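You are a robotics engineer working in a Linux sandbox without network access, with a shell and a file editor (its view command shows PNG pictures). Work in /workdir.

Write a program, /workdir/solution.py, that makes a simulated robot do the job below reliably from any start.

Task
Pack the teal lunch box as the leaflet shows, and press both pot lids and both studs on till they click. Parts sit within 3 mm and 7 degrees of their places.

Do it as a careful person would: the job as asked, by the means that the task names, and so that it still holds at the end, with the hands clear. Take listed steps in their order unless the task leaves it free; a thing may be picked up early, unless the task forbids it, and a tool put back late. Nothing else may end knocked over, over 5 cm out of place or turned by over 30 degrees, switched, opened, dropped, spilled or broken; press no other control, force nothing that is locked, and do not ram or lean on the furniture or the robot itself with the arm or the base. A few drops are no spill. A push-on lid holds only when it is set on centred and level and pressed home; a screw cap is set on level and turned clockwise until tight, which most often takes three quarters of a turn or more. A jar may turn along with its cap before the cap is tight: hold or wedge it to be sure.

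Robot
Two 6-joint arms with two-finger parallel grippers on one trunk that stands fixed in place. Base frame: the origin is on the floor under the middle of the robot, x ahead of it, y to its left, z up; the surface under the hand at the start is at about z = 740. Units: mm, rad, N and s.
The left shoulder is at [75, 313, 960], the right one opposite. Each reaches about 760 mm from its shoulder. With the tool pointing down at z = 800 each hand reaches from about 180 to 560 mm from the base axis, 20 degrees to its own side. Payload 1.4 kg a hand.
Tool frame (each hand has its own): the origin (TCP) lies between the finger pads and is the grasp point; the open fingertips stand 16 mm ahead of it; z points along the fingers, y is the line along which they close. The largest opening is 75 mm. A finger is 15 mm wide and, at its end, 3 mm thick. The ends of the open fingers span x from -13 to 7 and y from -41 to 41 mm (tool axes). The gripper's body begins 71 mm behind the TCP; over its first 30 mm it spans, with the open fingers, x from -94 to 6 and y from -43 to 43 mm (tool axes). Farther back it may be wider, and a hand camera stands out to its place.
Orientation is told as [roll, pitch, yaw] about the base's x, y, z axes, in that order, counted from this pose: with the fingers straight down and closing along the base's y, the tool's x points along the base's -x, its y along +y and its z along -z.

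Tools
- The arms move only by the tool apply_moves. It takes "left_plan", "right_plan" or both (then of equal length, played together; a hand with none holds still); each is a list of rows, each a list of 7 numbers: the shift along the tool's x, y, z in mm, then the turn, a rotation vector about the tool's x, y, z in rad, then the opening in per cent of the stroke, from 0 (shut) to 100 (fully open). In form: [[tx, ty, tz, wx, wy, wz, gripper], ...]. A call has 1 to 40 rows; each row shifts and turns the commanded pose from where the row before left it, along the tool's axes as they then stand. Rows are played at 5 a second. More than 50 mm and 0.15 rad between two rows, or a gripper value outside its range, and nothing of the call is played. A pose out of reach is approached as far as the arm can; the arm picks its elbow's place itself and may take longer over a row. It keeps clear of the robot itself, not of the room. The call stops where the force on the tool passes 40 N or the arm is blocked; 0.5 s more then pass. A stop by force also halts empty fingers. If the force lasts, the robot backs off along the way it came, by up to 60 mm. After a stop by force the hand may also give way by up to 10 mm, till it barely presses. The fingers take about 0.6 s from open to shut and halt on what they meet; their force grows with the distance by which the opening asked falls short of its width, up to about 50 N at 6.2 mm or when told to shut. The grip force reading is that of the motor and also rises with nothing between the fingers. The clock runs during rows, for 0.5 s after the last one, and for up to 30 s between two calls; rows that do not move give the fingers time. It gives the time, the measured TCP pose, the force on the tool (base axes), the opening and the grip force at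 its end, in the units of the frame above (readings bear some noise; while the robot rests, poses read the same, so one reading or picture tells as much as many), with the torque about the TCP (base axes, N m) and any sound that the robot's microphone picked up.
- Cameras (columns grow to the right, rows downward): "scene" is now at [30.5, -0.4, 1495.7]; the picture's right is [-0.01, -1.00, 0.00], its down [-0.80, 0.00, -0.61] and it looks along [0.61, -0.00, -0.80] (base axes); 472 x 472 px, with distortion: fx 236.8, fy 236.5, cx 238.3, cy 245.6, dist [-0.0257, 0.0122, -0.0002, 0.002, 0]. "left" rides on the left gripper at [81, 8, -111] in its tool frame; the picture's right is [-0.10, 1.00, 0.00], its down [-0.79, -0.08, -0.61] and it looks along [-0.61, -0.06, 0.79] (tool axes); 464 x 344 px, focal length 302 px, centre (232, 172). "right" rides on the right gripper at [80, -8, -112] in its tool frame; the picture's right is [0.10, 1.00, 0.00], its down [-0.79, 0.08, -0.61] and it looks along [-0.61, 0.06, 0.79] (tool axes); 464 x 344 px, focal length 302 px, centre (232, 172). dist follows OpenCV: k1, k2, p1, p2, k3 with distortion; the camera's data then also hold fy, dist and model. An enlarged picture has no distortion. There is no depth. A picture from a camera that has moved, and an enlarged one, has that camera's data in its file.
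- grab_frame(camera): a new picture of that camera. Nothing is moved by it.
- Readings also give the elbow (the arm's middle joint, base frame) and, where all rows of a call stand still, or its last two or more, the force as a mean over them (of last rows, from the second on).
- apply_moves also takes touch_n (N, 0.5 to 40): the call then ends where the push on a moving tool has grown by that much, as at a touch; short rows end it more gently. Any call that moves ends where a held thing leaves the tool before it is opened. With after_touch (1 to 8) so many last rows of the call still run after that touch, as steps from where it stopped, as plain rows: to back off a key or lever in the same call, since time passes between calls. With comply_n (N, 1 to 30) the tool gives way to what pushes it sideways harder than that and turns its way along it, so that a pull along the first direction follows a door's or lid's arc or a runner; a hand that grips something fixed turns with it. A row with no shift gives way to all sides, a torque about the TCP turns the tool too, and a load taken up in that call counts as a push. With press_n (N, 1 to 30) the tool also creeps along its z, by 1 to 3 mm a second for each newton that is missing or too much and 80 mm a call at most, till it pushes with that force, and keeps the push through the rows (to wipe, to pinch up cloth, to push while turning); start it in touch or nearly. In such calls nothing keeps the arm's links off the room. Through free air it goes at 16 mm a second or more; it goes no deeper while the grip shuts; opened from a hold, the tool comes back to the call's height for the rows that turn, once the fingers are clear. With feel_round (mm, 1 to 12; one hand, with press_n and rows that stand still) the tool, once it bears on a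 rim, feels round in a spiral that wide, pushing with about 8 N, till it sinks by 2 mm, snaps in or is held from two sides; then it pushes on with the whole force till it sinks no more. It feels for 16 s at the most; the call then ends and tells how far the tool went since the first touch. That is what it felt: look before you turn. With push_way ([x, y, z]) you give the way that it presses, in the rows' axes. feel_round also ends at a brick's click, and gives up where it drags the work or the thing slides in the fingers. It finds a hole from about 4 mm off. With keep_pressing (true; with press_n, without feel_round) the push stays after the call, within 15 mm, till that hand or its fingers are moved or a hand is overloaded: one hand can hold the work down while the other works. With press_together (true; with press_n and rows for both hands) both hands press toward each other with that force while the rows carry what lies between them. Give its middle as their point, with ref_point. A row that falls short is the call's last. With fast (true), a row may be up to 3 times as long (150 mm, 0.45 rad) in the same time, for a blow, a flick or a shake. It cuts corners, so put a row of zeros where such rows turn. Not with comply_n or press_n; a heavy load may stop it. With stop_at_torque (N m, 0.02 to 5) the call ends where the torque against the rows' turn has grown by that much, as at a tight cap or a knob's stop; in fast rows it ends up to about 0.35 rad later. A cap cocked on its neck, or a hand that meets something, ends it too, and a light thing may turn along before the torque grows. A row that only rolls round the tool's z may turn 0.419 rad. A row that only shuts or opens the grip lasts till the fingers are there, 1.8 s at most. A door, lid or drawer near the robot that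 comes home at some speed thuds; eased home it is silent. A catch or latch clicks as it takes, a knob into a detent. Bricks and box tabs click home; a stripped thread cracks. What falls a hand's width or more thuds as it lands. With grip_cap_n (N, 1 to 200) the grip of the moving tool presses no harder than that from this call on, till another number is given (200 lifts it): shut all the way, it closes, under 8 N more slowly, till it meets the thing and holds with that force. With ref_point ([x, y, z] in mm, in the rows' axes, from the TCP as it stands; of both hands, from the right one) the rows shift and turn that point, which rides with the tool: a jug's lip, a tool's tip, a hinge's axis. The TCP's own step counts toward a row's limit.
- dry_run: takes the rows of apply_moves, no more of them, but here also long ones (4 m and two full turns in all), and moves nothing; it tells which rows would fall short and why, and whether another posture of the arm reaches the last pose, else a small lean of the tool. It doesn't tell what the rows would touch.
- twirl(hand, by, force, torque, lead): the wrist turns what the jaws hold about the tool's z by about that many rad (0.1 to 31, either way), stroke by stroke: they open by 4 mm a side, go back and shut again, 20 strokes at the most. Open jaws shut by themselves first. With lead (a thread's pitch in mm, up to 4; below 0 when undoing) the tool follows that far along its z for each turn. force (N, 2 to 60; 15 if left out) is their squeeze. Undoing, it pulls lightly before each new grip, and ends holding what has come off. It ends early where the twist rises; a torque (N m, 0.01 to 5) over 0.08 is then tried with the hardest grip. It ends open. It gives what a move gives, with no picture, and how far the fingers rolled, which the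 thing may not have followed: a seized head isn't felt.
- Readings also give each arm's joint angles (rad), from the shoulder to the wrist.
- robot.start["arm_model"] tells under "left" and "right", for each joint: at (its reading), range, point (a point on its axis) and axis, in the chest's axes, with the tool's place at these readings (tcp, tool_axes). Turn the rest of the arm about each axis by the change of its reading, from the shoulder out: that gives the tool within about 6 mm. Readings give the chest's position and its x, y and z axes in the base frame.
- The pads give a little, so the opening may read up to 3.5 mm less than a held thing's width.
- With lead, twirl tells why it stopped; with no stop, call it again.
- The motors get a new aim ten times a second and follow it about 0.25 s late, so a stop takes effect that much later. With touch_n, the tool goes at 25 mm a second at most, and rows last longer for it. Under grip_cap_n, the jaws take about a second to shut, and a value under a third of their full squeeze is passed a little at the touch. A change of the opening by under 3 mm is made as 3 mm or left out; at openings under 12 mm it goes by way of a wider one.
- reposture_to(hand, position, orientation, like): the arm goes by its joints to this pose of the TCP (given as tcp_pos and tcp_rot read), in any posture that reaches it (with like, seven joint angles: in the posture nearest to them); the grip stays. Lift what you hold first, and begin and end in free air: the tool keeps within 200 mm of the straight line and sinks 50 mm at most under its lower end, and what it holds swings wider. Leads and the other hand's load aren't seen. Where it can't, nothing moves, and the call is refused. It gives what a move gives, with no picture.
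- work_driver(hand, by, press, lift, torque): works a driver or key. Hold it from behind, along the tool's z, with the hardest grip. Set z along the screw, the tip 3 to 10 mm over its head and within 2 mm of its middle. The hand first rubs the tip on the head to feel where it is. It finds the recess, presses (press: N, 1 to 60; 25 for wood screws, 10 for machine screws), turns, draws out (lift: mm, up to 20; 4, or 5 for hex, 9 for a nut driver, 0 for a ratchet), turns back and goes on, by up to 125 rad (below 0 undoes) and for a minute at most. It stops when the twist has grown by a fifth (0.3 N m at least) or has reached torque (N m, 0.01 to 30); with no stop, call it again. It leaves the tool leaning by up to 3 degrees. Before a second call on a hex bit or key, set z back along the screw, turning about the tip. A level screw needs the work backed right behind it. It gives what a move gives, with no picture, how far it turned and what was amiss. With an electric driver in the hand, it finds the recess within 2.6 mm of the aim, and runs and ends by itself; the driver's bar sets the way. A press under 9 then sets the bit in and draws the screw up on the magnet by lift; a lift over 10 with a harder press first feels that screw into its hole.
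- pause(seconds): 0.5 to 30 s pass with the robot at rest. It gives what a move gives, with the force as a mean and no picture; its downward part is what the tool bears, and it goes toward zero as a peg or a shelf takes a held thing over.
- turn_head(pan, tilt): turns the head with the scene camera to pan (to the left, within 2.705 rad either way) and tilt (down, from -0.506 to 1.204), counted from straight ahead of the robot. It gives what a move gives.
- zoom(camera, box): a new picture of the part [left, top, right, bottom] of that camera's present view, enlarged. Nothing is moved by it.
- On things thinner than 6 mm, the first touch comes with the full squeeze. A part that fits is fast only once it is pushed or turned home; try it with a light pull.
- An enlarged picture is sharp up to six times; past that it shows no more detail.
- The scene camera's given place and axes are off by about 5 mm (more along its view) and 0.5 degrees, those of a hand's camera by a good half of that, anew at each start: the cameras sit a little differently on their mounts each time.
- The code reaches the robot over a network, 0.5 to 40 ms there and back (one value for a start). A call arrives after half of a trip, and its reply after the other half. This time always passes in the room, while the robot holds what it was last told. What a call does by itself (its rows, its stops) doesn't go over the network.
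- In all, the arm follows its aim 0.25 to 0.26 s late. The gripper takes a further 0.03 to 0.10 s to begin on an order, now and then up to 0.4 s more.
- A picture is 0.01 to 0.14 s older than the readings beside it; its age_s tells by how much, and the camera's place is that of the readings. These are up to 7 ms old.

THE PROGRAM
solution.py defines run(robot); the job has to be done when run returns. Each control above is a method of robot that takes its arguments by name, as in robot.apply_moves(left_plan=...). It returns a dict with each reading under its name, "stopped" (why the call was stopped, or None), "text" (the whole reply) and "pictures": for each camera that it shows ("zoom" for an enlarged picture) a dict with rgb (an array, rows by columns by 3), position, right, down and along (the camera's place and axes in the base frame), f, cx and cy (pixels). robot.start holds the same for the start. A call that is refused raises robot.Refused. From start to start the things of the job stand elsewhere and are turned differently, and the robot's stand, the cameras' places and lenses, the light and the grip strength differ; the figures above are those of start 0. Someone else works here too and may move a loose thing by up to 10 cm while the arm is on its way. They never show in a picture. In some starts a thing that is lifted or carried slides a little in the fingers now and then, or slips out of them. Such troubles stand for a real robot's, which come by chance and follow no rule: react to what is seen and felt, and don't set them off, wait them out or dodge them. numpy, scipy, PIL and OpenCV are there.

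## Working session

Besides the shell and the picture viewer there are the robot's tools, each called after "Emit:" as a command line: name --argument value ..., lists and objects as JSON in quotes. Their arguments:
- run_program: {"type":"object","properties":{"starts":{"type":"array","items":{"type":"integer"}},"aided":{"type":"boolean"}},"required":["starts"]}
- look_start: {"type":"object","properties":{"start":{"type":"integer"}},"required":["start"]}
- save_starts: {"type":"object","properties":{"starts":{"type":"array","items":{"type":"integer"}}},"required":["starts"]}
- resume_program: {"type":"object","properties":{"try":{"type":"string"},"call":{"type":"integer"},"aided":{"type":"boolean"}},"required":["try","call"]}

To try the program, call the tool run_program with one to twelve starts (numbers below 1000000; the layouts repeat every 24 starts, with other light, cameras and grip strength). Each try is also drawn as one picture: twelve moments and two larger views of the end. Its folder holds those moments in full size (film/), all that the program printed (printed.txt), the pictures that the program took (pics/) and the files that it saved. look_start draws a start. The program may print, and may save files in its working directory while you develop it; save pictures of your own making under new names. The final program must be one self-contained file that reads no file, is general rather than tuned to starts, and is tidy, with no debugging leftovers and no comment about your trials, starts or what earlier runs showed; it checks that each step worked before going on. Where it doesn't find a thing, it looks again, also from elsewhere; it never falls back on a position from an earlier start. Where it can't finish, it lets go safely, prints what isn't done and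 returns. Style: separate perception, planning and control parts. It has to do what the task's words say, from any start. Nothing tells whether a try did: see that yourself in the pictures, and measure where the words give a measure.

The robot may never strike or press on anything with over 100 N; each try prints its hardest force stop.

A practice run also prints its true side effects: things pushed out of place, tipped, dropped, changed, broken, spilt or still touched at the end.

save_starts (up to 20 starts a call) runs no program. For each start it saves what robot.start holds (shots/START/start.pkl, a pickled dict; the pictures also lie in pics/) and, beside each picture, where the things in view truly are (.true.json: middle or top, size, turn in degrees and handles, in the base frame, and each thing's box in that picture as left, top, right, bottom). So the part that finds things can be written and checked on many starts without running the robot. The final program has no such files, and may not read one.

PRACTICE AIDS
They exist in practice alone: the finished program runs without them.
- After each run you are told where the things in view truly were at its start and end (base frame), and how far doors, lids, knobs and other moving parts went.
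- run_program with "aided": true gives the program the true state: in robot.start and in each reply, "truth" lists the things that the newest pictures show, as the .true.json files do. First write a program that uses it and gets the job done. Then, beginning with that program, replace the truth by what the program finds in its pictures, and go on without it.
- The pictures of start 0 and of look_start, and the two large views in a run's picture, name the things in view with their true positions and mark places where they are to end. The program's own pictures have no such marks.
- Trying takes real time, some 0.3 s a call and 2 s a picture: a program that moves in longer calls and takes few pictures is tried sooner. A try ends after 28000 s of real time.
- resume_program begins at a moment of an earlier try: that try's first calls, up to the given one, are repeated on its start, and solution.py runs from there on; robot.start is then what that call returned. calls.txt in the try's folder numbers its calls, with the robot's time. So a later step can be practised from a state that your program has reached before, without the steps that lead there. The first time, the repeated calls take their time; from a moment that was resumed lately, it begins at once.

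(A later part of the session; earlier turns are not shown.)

```bash
cd /workdir && ls -la . src dev tmp | head -150
```

```text
.:
total 64
drwxr-xr-x  9 agent agent  4096 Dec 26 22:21 .
drwxr-xr-x 22 root  root   4096 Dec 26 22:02 ..
drwxr-xr-x  2 agent agent  4096 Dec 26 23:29 dev
-rw-r--r--  1 agent agent   635 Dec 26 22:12 mont.py
drwxr-xr-x  2 agent agent  4096 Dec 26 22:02 pics
drwxr-xr-x 26 agent agent  4096 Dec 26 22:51 runs
drwxr-xr-x 14 agent agent  4096 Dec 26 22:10 shots
-rw-r--r--  1 agent agent 13122 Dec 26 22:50 solution.py
drwxr-xr-x  2 agent agent  4096 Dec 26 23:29 src
drwxr-xr-x  3 agent agent  4096 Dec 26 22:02 start0
drwxr-xr-x  2 agent agent  4096 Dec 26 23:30 tmp
-rw-r--r--  1 agent agent   813 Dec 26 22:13 truth.py

dev:
total 152
drwxr-xr-x 2 agent agent 4096 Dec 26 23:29 .
drwxr-xr-x 9 agent agent 4096 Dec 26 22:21 ..
-rw-r--r-- 1 agent agent 2094 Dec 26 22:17 base0.py
-rw-r--r-- 1 agent agent 2101 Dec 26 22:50 base1.py
-rw-r--r-- 1 agent agent 2762 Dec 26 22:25 boxfit.py
-rw-r--r-- 1 agent agent 1868 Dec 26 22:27 boxfit2.py
-rw-r--r-- 1 agent agent  716 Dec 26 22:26 boxfit3.py
-rw-r--r-- 1 agent agent 2038 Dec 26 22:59 col1.py
-rw-r--r-- 1 agent agent 2099 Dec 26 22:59 col2.py
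-rw-r--r-- 1 agent agent 1524 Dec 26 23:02 common.py
-rw-r--r-- 1 agent agent 1317 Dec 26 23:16 crops.py
-rw-r--r-- 1 agent agent 1004 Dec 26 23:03 dbg.py
-rw-r--r-- 1 agent agent  318 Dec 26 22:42 e1.py
-rw-r--r-- 1 agent agent  162 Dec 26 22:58 e10.py
-rw-r--r-- 1 agent agent  980 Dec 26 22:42 e2.py
-rw-r--r-- 1 agent agent  364 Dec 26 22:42 e3.py
-rw-r--r-- 1 agent agent  217 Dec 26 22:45 e4.py
-rw-r--r-- 1 agent agent  369 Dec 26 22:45 e5.py
-rw-r--r-- 1 agent agent 1108 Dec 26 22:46 e6.py
-rw-r--r-- 1 agent agent  835 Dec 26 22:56 e7.py
-rw-r--r-- 1 agent agent  774 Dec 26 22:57 e8.py
-rw-r--r-- 1 agent agent 1136 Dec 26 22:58 e9.py
-rw-r--r-- 1 agent agent 3638 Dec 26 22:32 finger.py
-rw-r--r-- 1 agent agent 2921 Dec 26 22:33 finger2.py
-rw-r--r-- 1 agent agent 1759 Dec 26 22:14 kin.py
-rw-r--r-- 1 agent agent 1849 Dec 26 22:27 kinfit.py
-rw-r--r-- 1 agent agent 1019 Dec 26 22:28 kinfit2.py
-rw-r--r-- 1 agent agent 2458 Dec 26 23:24 kinfit3.py
-rw-r--r-- 1 agent agent 1881 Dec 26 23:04 pf1.py
-rw-r--r-- 1 agent agent 3791 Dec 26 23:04 pf2.py
-rw-r--r-- 1 agent agent  850 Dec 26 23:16 pf3.py
-rw-r--r-- 1 agent agent 3079 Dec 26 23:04 pfit.py
-rw-r--r-- 1 agent agent 2562 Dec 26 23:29 pl1.py
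-rw-r--r-- 1 agent agent 2100 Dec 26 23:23 sv1.py
-rw-r--r-- 1 agent agent 1131 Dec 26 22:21 t1.py
-rw-r--r-- 1 agent agent 5169 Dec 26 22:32 vis0.py
-rw-r--r-- 1 agent agent 3205 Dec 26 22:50 x9.py

src:
total 84
drwxr-xr-x 2 agent agent  4096 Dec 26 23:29 .
drwxr-xr-x 9 agent agent  4096 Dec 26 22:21 ..
-rw-r--r-- 1 agent agent   316 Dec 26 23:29 _head.py
-rw-r--r-- 1 agent agent  4525 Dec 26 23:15 a_geom.py
-rw-r--r-- 1 agent agent  3670 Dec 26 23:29 b_kin.py
-rw-r--r-- 1 agent agent  8900 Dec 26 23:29 c_parts.py
-rw-r--r-- 1 agent agent 15922 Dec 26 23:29 d_vision.py
-rw-r--r-- 1 agent agent 15336 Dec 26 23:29 e_world.py
-rw-r--r-- 1 agent agent 15817 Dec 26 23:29 g_plan.py

tmp:
total 545580
drwxr-xr-x 2 agent agent      4096 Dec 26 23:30 .
drwxr-xr-x 9 agent agent      4096 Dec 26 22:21 ..
-rw-r--r-- 1 agent agent   2007160 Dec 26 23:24 a.png
-rw-r--r-- 1 agent agent   2722076 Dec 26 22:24 b.png
-rw-r--r-- 1 agent agent 180788427 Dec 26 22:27 boxviews.pkl
-rw-r--r-- 1 agent agent 180832066 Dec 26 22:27 boxviews2.pkl
-rw-r--r-- 1 agent agent   2700848 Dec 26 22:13 c.png
-rw-r--r-- 1 agent agent       479 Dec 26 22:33 finger.pkl
-rw-r--r-- 1 agent agent       631 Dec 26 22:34 finger2.pkl
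-rw-r--r-- 1 agent agent  13912264 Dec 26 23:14 mosaic0.pkl
-rw-r--r-- 1 agent agent  12888220 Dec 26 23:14 mosaic1.pkl
-rw-r--r-- 1 agent agent  16378396 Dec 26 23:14 mosaic10.pkl
-rw-r--r-- 1 agent agent  13004536 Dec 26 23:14 mosaic11.pkl
-rw-r--r-- 1 agent agent  19299280 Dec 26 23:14 mosaic2.pkl
-rw-r--r-- 1 agent agent  14064868 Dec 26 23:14 mosaic3.pkl
-rw-r--r-- 1 agent agent  19197004 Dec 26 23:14 mosaic4.pkl
-rw-r--r-- 1 agent agent  13471684 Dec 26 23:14 mosaic5.pkl
-rw-r--r-- 1 agent agent  16804780 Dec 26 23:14 mosaic6.pkl
-rw-r--r-- 1 agent agent  18534928 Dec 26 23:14 mosaic7.pkl
-rw-r--r-- 1 agent agent  19154092 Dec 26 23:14 mosaic8.pkl
-rw-r--r-- 1 agent agent  12843052 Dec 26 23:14 mosaic9.pkl
-rw-r--r-- 1 agent agent      1026 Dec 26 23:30 o1.txt
-rw-r--r-- 1 agent agent       614 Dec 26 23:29 o2.txt
-rw-r--r-- 1 agent agent      3162 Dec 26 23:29 world0.pkl
-rw-r--r-- 1 agent agent      3162 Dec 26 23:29 world2.pkl
-rw-r--r-- 1 agent agent      3162 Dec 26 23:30 world4.pkl
-rw-r--r-- 1 agent agent      3003 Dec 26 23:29 world9.pkl
```

```bash
cd /workdir && cat src/_head.py src/a_geom.py src/b_kin.py src/c_parts.py
```

```text
import itertools
from dataclasses import dataclass, field
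from functools import cache, cached_property

import cv2
import numpy as np
from scipy.linalg import block_diag
from scipy.ndimage import gaussian_filter1d, maximum_filter1d
from scipy.spatial import ConvexHull
from scipy.spatial.transform import Rotation


# ----------------------------------------------------------------------------------------------
# Geometry
# ----------------------------------------------------------------------------------------------

EX, EY, EZ = np.eye(3)
DOWN = np.diag([-1.0, 1.0, -1.0])  # tool axes with the fingers down, closing along the base's y


def unit(v):
    return np.asarray(v, float) / (np.linalg.norm(v, axis=-1, keepdims=True) + 1e-12)


def turn(vector):
    return cv2.Rodrigues(np.asarray(vector, float))[0]


def turn_vector(R):
    return Rotation.from_matrix(R).as_rotvec()


def turn_onto(a, b):
    """The smallest rotation that takes the direction a to b."""
    axis = np.cross(a, b)
    return turn(unit(axis) * np.arctan2(np.linalg.norm(axis), np.dot(a, b)))


def pose(R=np.eye(3), p=(0, 0, 0)):
    T = np.eye(4)
    T[:3, :3], T[:3, 3] = R, p
    return T


def shift(x, y, z):
    return pose(p=(x, y, z))


def spin(axis, degrees):
    return pose(turn(axis * np.radians(degrees)))


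def inverse(T):
    return pose(T[:3, :3].T, -T[:3, :3].T @ T[:3, 3])


def apply(T, points):
    return np.asarray(points, float) @ T[:3, :3].T + T[:3, 3]


def nudged(T, step):
    """T shifted by step[:3] and turned about its own origin by step[3:], in the outer axes."""
    return pose(turn(step[3:]) @ T[:3, :3], T[:3, 3] + step[:3])


def difference(T, origin):
    """The step that nudges origin onto T."""
    return np.r_[T[:3, 3] - origin[:3, 3], turn_vector(T[:3, :3] @ origin[:3, :3].T)]


def raised(T, height):
    return shift(0, 0, height) @ T


def gap(A, B):
    """Distance (mm) and angle (degrees) between two poses."""
    step = difference(A, B)
    return np.linalg.norm(step[:3]), np.degrees(np.linalg.norm(step[3:]))


def between(A, B, share):
    return nudged(A, difference(B, A) * share)


def heading(T):
    return np.degrees(np.arctan2(T[1, 0], T[0, 0]))


def ring(radius, z, count=48, centre=(0, 0)):
    angle = np.arange(count) * 2 * np.pi / count
    return np.c_[centre[0] + radius * np.cos(angle), centre[1] + radius * np.sin(angle), np.full(count, float(z))]


def rectangle(xs, ys, z, corner=0.0):
    """Outline of a level rectangle with rounded corners."""
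    points = []
    for k, (x, y) in enumerate([(xs[1] - corner, ys[1] - corner), (xs[0] + corner, ys[1] - corner),
                                (xs[0] + corner, ys[0] + corner), (xs[1] - corner, ys[0] + corner)]):
        for angle in (k + np.linspace(0, 1, 5 if corner else 1)) * np.pi / 2:
            points.append((x + corner * np.cos(angle), y + corner * np.sin(angle), z))
    return np.array(points, float)


def layers(zs, edge):
    """Heights and insets of the slices through a prism whose top and bottom edges are rounded."""
    angles = np.linspace(0, np.pi / 2, 4) if edge else [0.0]
    return [(z + way * edge * (1 - np.sin(a)), edge * (1 - np.cos(a))) for z, way in zip(zs, (1, -1)) for a in angles]


def block(xs, ys, zs, edge=0.0, corner=0.0):
    corner = max(corner, edge)
    return np.vstack([rectangle((xs[0] + d, xs[1] - d), (ys[0] + d, ys[1] - d), z, corner - d)
                      for z, d in layers(zs, edge)])


def cylinder(radius, zs, edge=0.0, centre=(0, 0), count=48):
    return np.vstack([ring(radius - d, z, count, centre) for z, d in layers(zs, edge)])


def both(size):
    return -size / 2, size / 2


class Solid:
    """A convex body, as the planes that bound it."""

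    def __init__(self, corners):
        self.corners = np.asarray(corners, float)
        planes = ConvexHull(self.corners).equations
        _, first = np.unique(planes.round(3) + 0.0, axis=0, return_index=True)
        self.normals, self.offsets = planes[first, :3], planes[first, 3]
        self.centre = (self.corners.min(0) + self.corners.max(0)) / 2
        self.radius = np.linalg.norm(self.corners - self.centre, axis=1).max()

    def distance(self, points):
        """Distance of the points from the body, never overstated; negative inside."""
        return (points @ self.normals.T + self.offsets).max(axis=-1)

    def entry(self, eye, points, margin):
        """Where the lines from the eye enter the body grown by margin, as shares of the way to the points."""
        start = self.normals @ eye + self.offsets - margin
        slope = (points - eye) @ self.normals.T
        slope[np.abs(slope) < 1e-9] = 1e-9
        share = -start / slope
        enter = np.where(slope < 0, share, 0.0).max(axis=1)
        return np.where(enter < np.where(slope > 0, share, np.inf).min(axis=1), enter, np.inf)
# ----------------------------------------------------------------------------------------------
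# Arm kinematics
# ----------------------------------------------------------------------------------------------

HANDS = ("left", "right")
HOME = np.array([0.0, 0.45, 1.6, 0.8, 0.0, 0.0])  # a posture well inside all limits


class Kinematics:
    """Closed-form kinematics of one arm. Joints: azimuth, shoulder, elbow, wrist pitch, wrist swing, roll."""

    SHOULDER_OFFSET, UPPER_ARM, WRIST = 20.0, 264.0, 74.0
    FOREARM, FOREARM_BEND = np.hypot(245.0, 60.0), np.arctan2(60.0, 245.0)
    TOOL = np.array([44.0, 0.0, 166.3])  # the TCP, seen from where the last two axes cross
    MASSES = np.array([1.3, 1.0, 0.45, 0.4, 0.6])  # kg, from the upper arm to the gripper
    LOW = np.array([-2.58, -1.53, 0.04, -1.53, -1.53, -2.059])
    HIGH = np.array([2.58, 2.05, 3.05, 1.53, 1.53, 2.059])

    def __init__(self, hand):
        self.base = np.array([60.0, 300.0 if hand == "left" else -300.0, 960.0])

    def chain(self, q):
        """Tool pose, and a point on and the direction of each joint's axis."""
        R = turn(EZ * q[0])
        shoulder = self.base + R[:, 0] * self.SHOULDER_OFFSET
        elbow = shoulder + R @ turn(EY * q[1])[:, 2] * self.UPPER_ARM
        wrist = elbow + R @ turn(EY * (q[1] + q[2] - self.FOREARM_BEND))[:, 2] * self.FOREARM
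        link = R @ turn(EY * (q[1] + q[2] + q[3]))
        cross = wrist + link[:, 2] * self.WRIST
        tool = link @ turn(EX * q[4]) @ turn(EZ * q[5])
        points = np.array([self.base, shoulder, elbow, wrist, cross, cross])
        axes = np.array([EZ, R[:, 1], R[:, 1], R[:, 1], link[:, 0], tool[:, 2]])
        return pose(tool, cross + tool @ self.TOOL), points, axes

    def joints(self, T):
        """Joint angles for tool poses (..., 4, 4); the arm is straight where they are too far."""
        R = T[..., :3, :3]
        cross = T[..., :3, 3] - R @ self.TOOL - self.base
        azimuth = np.arctan2(cross[..., 1], cross[..., 0])
        out = np.stack([np.cos(azimuth), np.sin(azimuth), 0 * azimuth], -1)
        side = np.stack([-np.sin(azimuth), np.cos(azimuth), 0 * azimuth], -1)
        x, y, z = R[..., 0], R[..., 1], R[..., 2]
        pitch = np.arctan2((z * out).sum(-1), z[..., 2]) % (2 * np.pi)
        swing = -np.arcsin(np.clip((z * side).sum(-1), -1, 1))
        roll = np.arctan2((x * side).sum(-1), (y * side).sum(-1))
        r = (cross * out).sum(-1) - self.SHOULDER_OFFSET - self.WRIST * np.sin(pitch)
        h = cross[..., 2] - self.WRIST * np.cos(pitch)
        span = np.hypot(r, h)
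        a, b = self.UPPER_ARM, self.FOREARM
        bend = np.arccos(np.clip((span ** 2 - a * a - b * b) / (2 * a * b), -1, 1))
        shoulder = np.arctan2(r, h) - np.arctan2(b * np.sin(bend), a + b * np.cos(bend))
        elbow = bend + self.FOREARM_BEND
        return np.stack([azimuth, shoulder, elbow, pitch - shoulder - elbow, swing, roll], -1)

    def ease(self, q):
        """Above 0 for joint angles that the arm can take; 1 or more where it is well inside all its limits."""
        room = np.minimum(q - self.LOW, self.HIGH - q).min(-1)
        return np.minimum((q[..., 2] - self.FOREARM_BEND - 0.35) / 0.4, (room - 0.08) / 0.2)

    def torques(self, q):
        """What the arm's weight puts on each joint (N m)."""
        T, points, axes = self.chain(q)
        middles = np.array([*(points[1:4] + points[2:5]) / 2, points[4] + 10 * T[:3, 2], apply(T, (-40, 0, -95))])
        moments = np.cross(middles - points[:, None], -9.81e-3 * self.MASSES[:, None] * EZ)
        return np.sum(np.sum(moments * axes[:, None], axis=2) * np.triu(np.ones((6, 5)), -1), axis=1)
# ----------------------------------------------------------------------------------------------
# The parts, as convex pieces in their own axes (mm)
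# ----------------------------------------------------------------------------------------------

TABLE = 740.0
ROUND = 24  # a round part is treated as having this many like sides


@dataclass(eq=False)
class Kind:
    """Shape, colours and handling of one kind of thing."""
    name: str
    size: tuple  # of the block or cylinder about the origin that the fingers take
    colours: str  # the names of those that its surface shows
    sides: int = 2  # how many turns about z leave it looking the same
    two_way: bool = True  # the same upside down
    topples: bool = True  # may lie on its side or its top
    squeeze: float = 25.0  # N
    outlines: list = field(default_factory=list)  # (corners, colour, style of the edge)
    solids: list = field(default_factory=list)  # (Solid, colour)
    seats: list = field(default_factory=list)  # (kind, pose) of what it is made to hold

    def solid(self, corners, colour=None):
        self.solids.append((Solid(corners), colour))
        return self

    def outline(self, corners, colour, style="outer"):
        self.outlines.append((corners, colour, style))
        return self

    def piece(self, corners, colour):
        return self.solid(corners, colour).outline(corners, colour)

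    @cached_property
    def corners(self):
        points = np.vstack([solid.corners for solid, _ in self.solids])
        return points[ConvexHull(points).vertices]

    @cached_property
    def radius(self):
        return np.linalg.norm(self.corners, axis=1).max()

    @cached_property
    def symmetries(self):
        return np.array([spin(EZ, 360 * k / self.sides) @ spin(EX, flip)
                         for flip in (0, 180)[:1 + self.two_way] for k in range(self.sides)])

    @cached_property
    def rests(self):
        """The ways in which it can lie on a level top, upright first."""
        lying = [spin(EX, 90)] + [spin(EY, 90)] * (self.sides == 2) + [spin(EX, 180)] * (not self.two_way)
        return [T for T in [np.eye(4)] + lying * self.topples if self.steadiness(T) > 0.1]

    def steadiness(self, T):
        """Its least width over its height, in a pose."""
        sizes = np.ptp(apply(T, self.corners), axis=0)
        return sizes[:2].min() / sizes[2]

    def standing(self, T, level):
        """T raised or lowered so that the thing's lowest point is at that level."""
        return raised(T, level - apply(T, self.corners)[:, 2].min())


def brick(name, size, colour, edge, **traits):
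    return Kind(name, size, colour, **traits).piece(block(*map(both, size), edge), colour)


def drum(name, width, height, colour, edge, **traits):
    kind = Kind(name, (width, width, height), colour, sides=ROUND, **traits)
    return kind.piece(cylinder(width / 2, both(height), edge, count=36), colour)


def make_sandwich():
    kind = Kind("sandwich", (52, 52, 46), "crumb ham green", sides=4, squeeze=GENTLE)
    kind.piece(block(both(51), both(51), both(12), 2.0), "bread")
    for way in (-1, 1):
        kind.piece(block(both(51), both(51), sorted((way * 11, way * 23)), 3.1), "bread")
        kind.piece(np.vstack([rectangle(both(width), both(width), way * z, 1.0)
                              for width, z in ((53, 6.2), (53, 7.8), (52, 10.7))]), "ham green")
    return kind


def make_flapjack():
    kind = Kind("flapjack", (48, 32, 42), "brown", two_way=False, squeeze=GENTLE)
    return kind.piece(block(*map(both, kind.size), 3.0), "brown crumb")


def make_cucumber():
    kind = drum("cucumber", 34.7, 44, "green pale", 0.0, squeeze=GENTLE)
    return kind.outline(ring(15.7, 22.05), "pale").outline(ring(15.7, -22.05), "pale")


def make_pot(colour, filling):
    kind = Kind(colour + " pot", (52, 52, 42), f"{colour} {filling}", ROUND, two_way=False, topples=False, squeeze=15.0)
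    kind.piece(np.vstack([ring(26, 21), ring(24.7, -20), ring(23.7, -21)]), colour)
    return kind.outline(ring(24.3, 21.05), kind.colours, "crease")


def make_pot_lid(colour):
    return drum(colour + " pot lid", 58, 12, colour, 0.8, two_way=False, topples=False, squeeze=15.0)


def make_stud():
    kind = Kind("stud", (20, 20, 20), "lime", sides=ROUND, two_way=False, squeeze=30.0)
    kind.piece(np.vstack([ring(r, z, 24) for r, z in ((10.5, 3), (10.5, 7.6), (7.5, 9.1), (3, 10))]), "lime")
    kind.piece(cylinder(9.3, (-10, 3), count=24), "lime")
    return kind.outline(ring(4.5, -10.05, 24), "lime", "dark")


def make_lid():
    """The clear lid; its origin is in the middle of the handle's bar."""
    kind = Kind("clear lid", (68.7, 13.2, 11.2), "lime", two_way=False, topples=False, squeeze=45.0)
    kind.piece(block(both(68.7), both(13.2), both(11.2), 3.3), "lime")
    kind.solid(block(both(217), both(146), (-LID_DROP, -19.6)), "clear")
    for way in (-1, 1):
        kind.piece(block(sorted((way * 25.1, way * 34.3)), both(13.2), (-19.6, -4.6), 1.0), "lime")
        kind.piece(cylinder(12, (-LID_DROP, EYELET - LID_DROP), centre=(way * PEG_X, 0), count=24), "lime")
    return kind


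def make_box():
    """The lunch box; its origin is on the table under its middle, and x points to the pots' end."""
    kind = Kind("lunch box", (217.3, 146, RIM), "teal", sides=1, two_way=False, topples=False)
    kind.outline(block(both(217.3), both(146), (0, RIM), 1.5, 6.0), "teal")
    kind.outline(rectangle(both(211.9), both(140.6), RIM, 1.0), "teal", "dark")
    kind.solid(block(both(215), both(144), (0, FLOOR)), "teal")
    for x in (-41.9, -22.9, 42.1):
        kind.solid(block((x - 1.4, x + 1.4), both(141), (0, 29.5)), "teal")
        kind.outline(rectangle((x - 1.4, x + 1.4), both(142), 29.5), "teal", "bright")
    for way in (-1, 1):
        kind.solid(block(sorted((way * 105.9, way * 108.6)), both(144), (0, RIM)), "teal")
        kind.solid(block(both(215), sorted((way * 70.3, way * 73)), (0, RIM)), "teal")
        kind.piece(block(sorted((way * 107.6, way * 135)), both(27.4), (RIM - 5.4, RIM), 1.0, 1.5), "teal")
        kind.piece(np.vstack([cylinder(3.8, (RIM, 48), centre=(way * PEG_X, 0), count=16),
                              ring(2.8, 50, 16, (way * PEG_X, 0))]), "teal")
        kind.outline(ring(30, 12.8, centre=(POT_X, way * POT_Y)), "teal", "bright")
        kind.outline(ring(26.5, 12.8, centre=(POT_X, way * POT_Y)), "teal", "dark")
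    return kind


def make_board(name, sides):
    kind = Kind(name, (308.6, 228, BOARD), "white", sides=sides, two_way=False, topples=False)
    return kind.piece(block(both(308.6), both(228), (0, BOARD), 1.0), "white")


def make_food_board():
    """The board with the dividers' rack and the ice pack's stand."""
    kind = make_board("food board", sides=1)
    kind.piece(block((75.5, 149.2), (3.8, 96.2), (BOARD, 22.8)), "wood")
    kind.piece(block((-134.4, 15.2), (74.8, 102), (BOARD, 20.5)), "wood")
    kind.seats = [(DIVIDER, shift(112, y, 35)) for y in (15, 50, 85)] + [(ICE_PACK, shift(-60, 88.5, 35))]
    return kind


GENTLE = 4.5  # N, a squeeze that leaves no dent in soft food
BOARD, FLOOR, RIM, PEG_X, POT_X, POT_Y, LID_DROP, EYELET = 10.0, 2.5, 31.3, 122.1, 74.7, 35.0, 50.4, 3.8

DIVIDER = brick("divider", (61, 3, 50), "lime", 0.8)
ICE_PACK = brick("ice pack", (138, 15, 50), "blue", 3.0, squeeze=40.0)
CHEESE = brick("cheese", (48, 32, 44), "yellow", 2.0, squeeze=GENTLE)
SANDWICH, CUCUMBER, FLAPJACK = make_sandwich(), make_cucumber(), make_flapjack()
RED_POT, YELLOW_POT = make_pot("red", "jam"), make_pot("yellow", "bread")
RED_LID, YELLOW_LID = make_pot_lid("red"), make_pot_lid("yellow")
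STUD, CLEAR_LID, BOX = make_stud(), make_lid(), make_box()
FOOD_BOARD, LID_BOARD = make_food_board(), make_board("lid board", sides=2)

PLATFORM = block((-200, 152), (-480, 480), (815, 895))  # the slab that carries the arms

# A finger from tip to root, in the tool's axes: z, least x, most x, inner face, outer face (y beyond the opening).
FINGER = np.array([(16, -3.5, 5.35, 0.2, 2.05), (14.5, -4.1, 6.15, -0.35, 2.65), (11, -5.4, 4.95, -0.9, 4.05),
                   (6, -10.4, 4.9, -0.75, 5.0), (0, -16.5, 4.9, -0.55, 6.05), (-8, -24.2, 5.2, 0.0, 7.15),
                   (-14, -29.4, 5.9, 0.3, 8.35), (-22, -35.9, 6.1, 0.7, 11.6), (-32, -44, 6.1, 1.1, 15.7),
                   (-42, -52.2, 5.75, 1.55, 20.4), (-50, -58.8, 4.55, 1.9, 24.4)])
PALM = block((-94, 7), both(128), (-135, -52))
CAMERA = block((0, 97), both(44), (-135, -94))
WRIST = cylinder(45, (-215, -135), centre=(-44, 0), count=12)
STROKE = 75.0


def fingers(width, slices=range(len(FINGER))):
    """The pieces of both fingers between those slices, at an opening."""
    return [np.array([(x, way * (width / 2 + y), z) for z, x0, x1, y0, y1 in FINGER[first:last + 1]
                      for x in (x0, x1) for y in (y0, y1)])
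            for way in (-1, 1) for first, last in itertools.pairwise(slices)]
```

```bash
cd /workdir && cat src/d_vision.py
```

```text
# ----------------------------------------------------------------------------------------------
# Perception: fitting a thing's outline to a picture
# ----------------------------------------------------------------------------------------------

TABLE_TINT = np.array([180.0, 140.0, 100.0])  # pictures are balanced so that the table has this colour
COLOURS = {  # hue (degrees), saturation and value, each as lowest, highest and the width of the fade beyond
    "teal": ((162, 197, 12), (0.25, 1, 0.12), (0.06, 9, 0.04)),
    "blue": ((201, 224, 6), (0.3, 1, 0.12), (0.25, 9, 0.1)),
    "lime": ((61, 105, 7), (0.45, 1, 0.2), (0.25, 9, 0.1)),
    "green": ((58, 125, 8), (0.42, 1, 0.2), (0.05, 0.75, 0.15)),
    "pale": ((52, 100, 6), (0.13, 0.42, 0.06), (0.7, 9, 0.1)),
    "red": ((-16, 16, 6), (0.4, 1, 0.2), (0.22, 9, 0.1)),
    "jam": ((-22, 8, 6), (0.4, 1, 0.2), (0.2, 9, 0.1)),
    "yellow": ((37, 54, 3), (0.52, 1, 0.16), (0.4, 9, 0.12)),
    "brown": ((22, 34, 3), (0.72, 1, 0.14), (0.25, 0.9, 0.1)),
    "bread": ((34, 52, 3.5), (0.22, 0.68, 0.08), (0.4, 9, 0.1)),
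    "crumb": ((34, 48, 2.5), (0.2, 0.42, 0.06), (0.7, 9, 0.1)),
    "ham": ((-15, 20, 4), (0.3, 0.8, 0.1), (0.3, 1.1, 0.1)),
    "wood": ((26, 42, 4), (0.45, 0.9, 0.1), (0.35, 1.1, 0.1)),
    "white": ((-30, 330, 1), (0, 0.22, 0.07), (0.62, 9, 0.15)),
}


def window(x, low, high, fade):
    return np.clip((x - low) / fade + 1, 0, 1) * np.clip((high - x) / fade + 1, 0, 1)


def likeness(rgb, colours):
    """How well (0 to 1) balanced colours fit any of the named ones."""
    hue, saturation, value = cv2.split(cv2.cvtColor(np.float32(rgb) / 255, cv2.COLOR_RGB2HSV))
    channels = (hue + 30) % 360 - 30, saturation, value
    return np.max([np.prod([window(x, *limits) for x, limits in zip(channels, COLOURS[colour])], axis=0)
                   for colour in colours.split()], axis=0)


@dataclass(eq=False)
class View:
    """A picture without distortion, and where its camera is believed to be."""
    rgb: np.ndarray
    focal: float
    centre: np.ndarray
    pose: np.ndarray
    in_the_way: list = field(default_factory=list)  # (pose from the camera, Solid) of the robot and what it holds

    @property
    def screens(self):
        return [(self.pose @ T, solid, None) for T, solid in self.in_the_way]

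    def screen(self, T, solids):
        self.in_the_way += [(inverse(self.pose) @ T, solid) for solid in solids]

    @property
    def eye(self):
        return self.pose[:3, 3]

    def project(self, points):
        local = (points - self.eye) @ self.pose[:3, :3]
        return local[..., :2] / np.maximum(local[..., 2:], 1.0) * self.focal + self.centre, local[..., 2]

    def rays(self, pixels):
        """The steps along the pixels' lines of sight for one unit of depth."""
        flat = (np.asarray(pixels, float) - self.centre) / self.focal
        return flat @ self.pose[:3, :2].T + self.pose[:3, 2]

    def at_level(self, pixels, level):
        rays = self.rays(pixels)
        return self.eye + rays * (level - self.eye[2]) / np.minimum(rays[..., 2:], -1e-3)

    def covers(self, pixels, border=4):
        return ((pixels > border) & (pixels < np.array(self.rgb.shape[1::-1]) - border)).all(axis=-1)

    def sample(self, pixels):
        return cv2.remap(self.rgb, np.float32(pixels - 0.5), None, cv2.INTER_LINEAR, borderMode=cv2.BORDER_REPLICATE)


def placed_solids(kind, T):
    return [(T, solid, colour) for solid, colour in kind.solids]


def in_line(view, solids, middle, radius):
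    """Those of the solids that may overlap a ball in the picture."""
    if not solids:
        return []
    offsets = np.array([T[:3, :3] @ solid.centre + T[:3, 3] for T, solid, _ in solids] + [middle]) - view.eye
    sizes = np.array([solid.radius for _, solid, _ in solids] + [radius]) + 20
    cones = np.arcsin(np.minimum(sizes / np.linalg.norm(offsets, axis=1), 1))
    apart = np.arccos(np.clip(unit(offsets[:-1]) @ unit(offsets[-1]), -1, 1))
    return list(itertools.compress(solids, apart < cones[:-1] + cones[-1]))


def first_met(view, solids, points, margin=0.0):
    """The colour of the first solid on each line of sight, and its distance as a share of the point's."""
    colours, shares = np.full(len(points), "", object), np.full(len(points), np.inf)
    rays = unit(points - view.eye)
    for T, solid, colour in solids:
        offset = apply(T, solid.centre) - view.eye
        near = np.flatnonzero(offset @ offset - (rays @ offset) ** 2 < (solid.radius + margin + 1) ** 2)
        if len(near):
            back = inverse(T)
            share = solid.entry(apply(back, view.eye), apply(back, points[near]), margin)
            first = share < shares[near]
            colours[near[first]], shares[near[first]] = colour, share[first]
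    return colours, shares


def contour(view, corners, spacing):
    """Points along the outline of a convex piece as the camera sees it, and their outward normals in the picture."""
    pixels, depth = view.project(corners)
    hull = cv2.convexHull(np.float32(pixels), returnPoints=False).ravel()
    if depth.min() < 20 or len(hull) < 3:
        return np.zeros((0, 3)), np.zeros((0, 2))
    following = np.roll(hull, -1)
    sides = pixels[following] - pixels[hull]
    lengths = np.linalg.norm(sides, axis=1)
    ends = np.cumsum(lengths)
    run = np.arange(spacing / 2, ends[-1], spacing)
    side = np.searchsorted(ends, run)
    a, b, share = hull[side], following[side], 1 - (ends[side] - run) / lengths[side]
    share = (share * depth[a] / (share * depth[a] + (1 - share) * depth[b]))[:, None]
    return corners[a] * (1 - share) + corners[b] * share, unit(sides[side, ::-1] * (1, -1))


class Edges:
    """The edge points that a thing in a given pose should show, and what the picture has across each of them."""

    def __init__(self, view, kind, T, others, outer_only=False):
        self.view = view
        scale = view.focal / max(view.project(T[:3, 3])[1], 50.0)
        spacing = np.clip(kind.radius * scale / 12, 2.5, 7.0)
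        outlines = [(*contour(view, apply(T, corners), spacing), colour, style)
                    for corners, colour, style in kind.outlines if style == "outer" or not outer_only]
        points, normals = (np.vstack([outline[k] for outline in outlines]) for k in (0, 1))
        colours, styles = (np.repeat([outline[k] for outline in outlines], [len(o[0]) for o in outlines])
                           for k in (2, 3))
        pixels, depth = view.project(points)
        outer = styles == "outer"
        beside = view.eye + view.rays(pixels + 0.8 * normals * outer[:, None]) * (depth[:, None] - 1.5)
        keep, self.blends = view.covers(pixels), np.zeros(len(points), bool)  # blends: the same colour lies behind
        for solids, margin in ((view.screens, 1.5), (placed_solids(kind, T), -0.2), (others, 0.3)):
            met, share = first_met(view, solids, beside[keep], margin)
            self.blends[keep] = alike = (met == colours[keep]) & outer[keep]
            keep[keep] = (share > 1) & ~(alike & (solids is not others))
        if len({colour for _, colour in kind.solids}) > 1:  # a piece of which a mere sliver shows has no clear edge
            met, _ = first_met(view, placed_solids(kind, T), view.eye + view.rays(pixels - 3 * normals)[keep])
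            keep[keep] = met == colours[keep]
        self.pixels, self.normals, self.colours, self.styles, self.blends = (
            a[keep] for a in (pixels, normals, colours, styles, self.blends))
        self.scale = scale
        across = self.normals @ view.pose[:3, :2].T
        lean = np.sum(self.normals * (self.pixels - view.centre), axis=1, keepdims=True) / view.focal
        gradient = (across - lean * view.pose[:3, 2]) * view.focal / depth[keep, None]
        self.jacobian = np.c_[gradient, np.cross(points[keep] - T[:3, 3], gradient)]  # pixels per nudge of T

    def __len__(self):
        return len(self.pixels)

    def measure(self, reach):
        """Offsets across each edge point (pixels), and how much each of them looks like that edge (0 to 1)."""
        steps = np.arange(-int(2 * reach) - 7, int(2 * reach) + 8) / 2
        lines = self.pixels[:, None] + steps[:, None] * self.normals[:, None]
        along = self.normals[:, None, ::-1] * (1, -1)
        profile = sum(self.view.sample(lines + k * along) for k in (-1.2, 0, 1.2)) / 3
        slope = 2 * gaussian_filter1d(profile, 1.4, axis=1, order=1)
        inner, outer = (sum(np.roll(profile, way * k, axis=1) for k in (3, 4, 5, 6)) / 4 for way in (1, -1))
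        strength, match = np.linalg.norm(slope, axis=2), np.zeros(profile.shape[:2])
        for colour, style in set(zip(self.colours, self.styles)):
            rows = (self.colours == colour) & (self.styles == style)
            if colour == "black":
                match[rows] = window(inner[rows].max(2) / (outer[rows].max(2) + 1), 0, 0.62, 0.15) * window(
                    np.ptp(inner[rows], axis=2), 0, 45, 15) * window(outer[rows].max(2), 70, 999, 25)
                continue
            inside = likeness(inner[rows], colour)
            outside = likeness(outer[rows], "crumb" if colour == "bread" else colour)  # shaded wood looks like bread
            if style == "outer":
                match[rows] = inside * (1 - np.where(self.blends[rows, None], 0.3, 0.8) * outside)
            else:
                match[rows] = inside * outside
            if style in ("bright", "dark"):
                strength[rows] = np.maximum(slope[rows].sum(axis=2) * (-0.55 if style == "bright" else 0.55), 0)
        before, after = np.roll(strength, 1, axis=1), np.roll(strength, -1, axis=1)
        peak = (strength >= before) & (strength > after)
        offsets = steps + 0.25 * (before - after) / np.minimum(before - 2 * strength + after, -1e-6) * peak
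        score = peak * match * window(strength, 5, 999, 3.5) * (0.6 + 0.4 * np.minimum(strength / 25, 1))
        return offsets[:, 7:-7], score[:, 7:-7]


@dataclass(eq=False)
class Fit:
    """A pose fitted to a picture. The picture's cost of a nudge x of it is x.information.x - 2 pull.x."""
    pose: np.ndarray
    quality: float = 0.0  # the share of its edge points that the picture bears out
    count: int = 0
    information: np.ndarray = None
    pull: np.ndarray = None


def fit_outline(view, kind, expected, spread, others, start=None):
    """The likeliest pose of a thing, given the picture and a prior of that mean and covariance."""
    T, stiffness = expected if start is None else start, np.linalg.inv(spread)
    others, reach = in_line(view, others, T[:3, 3], kind.radius), None
    for _ in range(6):
        edges = Edges(view, kind, T, others, outer_only=reach is None or reach > 6)
        if len(edges) < 10:
            return Fit(T, count=len(edges))
        J, rows = edges.jacobian, np.arange(len(edges))
        finest = max(1.5, 0.7 * edges.scale)
        reach = reach or np.clip(2.5 * np.sqrt(np.sum(J @ spread * J, axis=1).mean()), 2 * finest, 24)
        offsets, score = edges.measure(reach + 1)
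        step, drift = np.zeros(6), difference(T, expected)
        for width in np.maximum(reach * np.array([0.7, 0.55, 0.4, 0.3]), 0.6 * finest):
            misses = offsets - (J @ step)[:, None]
            best = (score * np.exp(-0.5 * (misses / width) ** 2)).argmax(axis=1)
            offset, miss, found = offsets[rows, best], misses[rows, best], score[rows, best]
            weight = found / (1 + (2 * miss / width) ** 2) / (0.7 * width) ** 2
            information = J.T @ (J * weight[:, None])
            step = np.linalg.solve(information + stiffness, J.T @ (weight * offset) - stiffness @ drift)
        T, miss = nudged(T, step), offset - J @ step
        if reach <= finest:
            break
        reach = max(reach / 2, finest)
    borne_out = window(found, 0.35, 1, 0.25) * window(np.abs(miss), 0, 0.45 * finest, 0.45 * finest)
    share = np.where(edges.blends | (edges.styles != "outer"), 0.4, 1.0)
    return Fit(T, borne_out @ share / (share.sum() + 3), len(edges), information, J.T @ (weight * miss))


def best_fit(view, kind, expected, spread, others, tries):
    """Fit from the expected pose and, while that leaves doubt, from so many other likely poses."""
    best, chance = fit_outline(view, kind, expected, spread, others), np.random.default_rng(0)
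    for k in range(tries if best.count >= 10 else 0):
        if best.quality < 0.8:
            start = nudged(best.pose if k % 2 else expected, chance.multivariate_normal(np.zeros(6), 0.4 * spread))
            best = max(best, fit_outline(view, kind, expected, spread, others, start), key=lambda fit: fit.quality)
    return best


def silhouette(view, kind, T, shape, origin=(0, 0), scale=1.0, own=False):
    """A mask of the thing in a part of the picture; with own, less the wooden pieces."""
    mask = np.zeros(shape, np.uint8)
    for corners, colour, style in kind.outlines:
        pixels, depth = view.project(apply(T, corners))
        if style == "outer" and depth.min() > 20 and np.ptp(corners, axis=0).all():
            hull = cv2.convexHull(np.int32(((pixels - origin) * scale - 0.5) * 8))
            cv2.fillConvexPoly(mask, hull, int(not own or colour != "wood"), shift=3)
    return mask


def likely_poses(view, kind, evidence, ground):
    """Resting poses whose silhouettes match the blobs of a map of the thing's colours, as (score, pose)."""
    found = []
    blobs = cv2.morphologyEx(np.uint8(evidence > 0.5), cv2.MORPH_OPEN, np.ones((3, 3), np.uint8))
    count, _, stats, middles = cv2.connectedComponentsWithStats(blobs)
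    for (left, top, width, height, area), middle in zip(stats[1:], middles[1:]):
        spot = view.at_level(middle, TABLE + 20)
        density = view.focal / view.project(spot)[1]
        if area > 0.25 * np.prod(sorted(kind.size)[:2]) * density ** 2:
            found += match_blob(view, kind, evidence, ground, middle, (left, top, width, height))
    return sorted(found, key=lambda item: -item[0])


def match_blob(view, kind, evidence, ground, middle, bounds):
    """The best matches of each way of resting with one blob, as (score, pose)."""
    found, density = [], view.focal / view.project(view.at_level(middle, TABLE + 20))[1]
    scale = min(1.0, 22 / (np.sqrt(np.prod(sorted(kind.size)[1:])) * density / 2))
    half = int(1.25 * kind.radius * density * scale) + 4
    slack = np.array(bounds[2:]) * scale / 2 + 0.3 * half
    size = np.int32(2 * (slack + half)) + 1
    origin = np.array(bounds[:2]) + np.array(bounds[2:]) / 2 - size / 2 / scale
    M = np.c_[np.eye(2) * scale, -origin * scale + (scale - 1) / 2]
    patch = cv2.warpAffine(cv2.blur(evidence, (int(1 / scale + 0.5),) * 2), M, tuple(size))
    for rest in kind.rests:
        height = kind.standing(rest, 0)[2, 3]
        spot = view.at_level(middle, ground(view.at_level(middle, TABLE + height)) + height)
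        span = 360 / kind.sides if abs(rest[2, 2]) > 0.5 else 180 if kind.two_way else 360
        matches = []
        for yaw in np.arange(0, span, 10 if span > 20 else 20):
            T = pose(p=spot) @ spin(EZ, yaw) @ rest
            inside = silhouette(view, kind, T, (2 * half,) * 2, middle - half / scale, scale, own=True)
            around = cv2.dilate(inside, np.ones((7, 7), np.uint8)) - inside
            template = np.float32(inside / max(inside.sum(), 1) - 0.8 * around / max(around.sum(), 1))
            _, score, _, corner = cv2.minMaxLoc(cv2.matchTemplate(patch, template, cv2.TM_CCORR))
            pixel = origin + (np.array(corner) + half) / scale
            level = ground(view.at_level(pixel, spot[2])) + height
            matches.append((score, yaw, pose(T[:3, :3], view.at_level(pixel, level))))
        matches.sort(key=lambda match: -match[0])
        apart = [m for m in matches if 25 < abs(m[1] - matches[0][1]) < span - 25]
        found += [(score, T) for score, _, T in matches[:1] + apart[:1] if score > 0.15]
    return found
```

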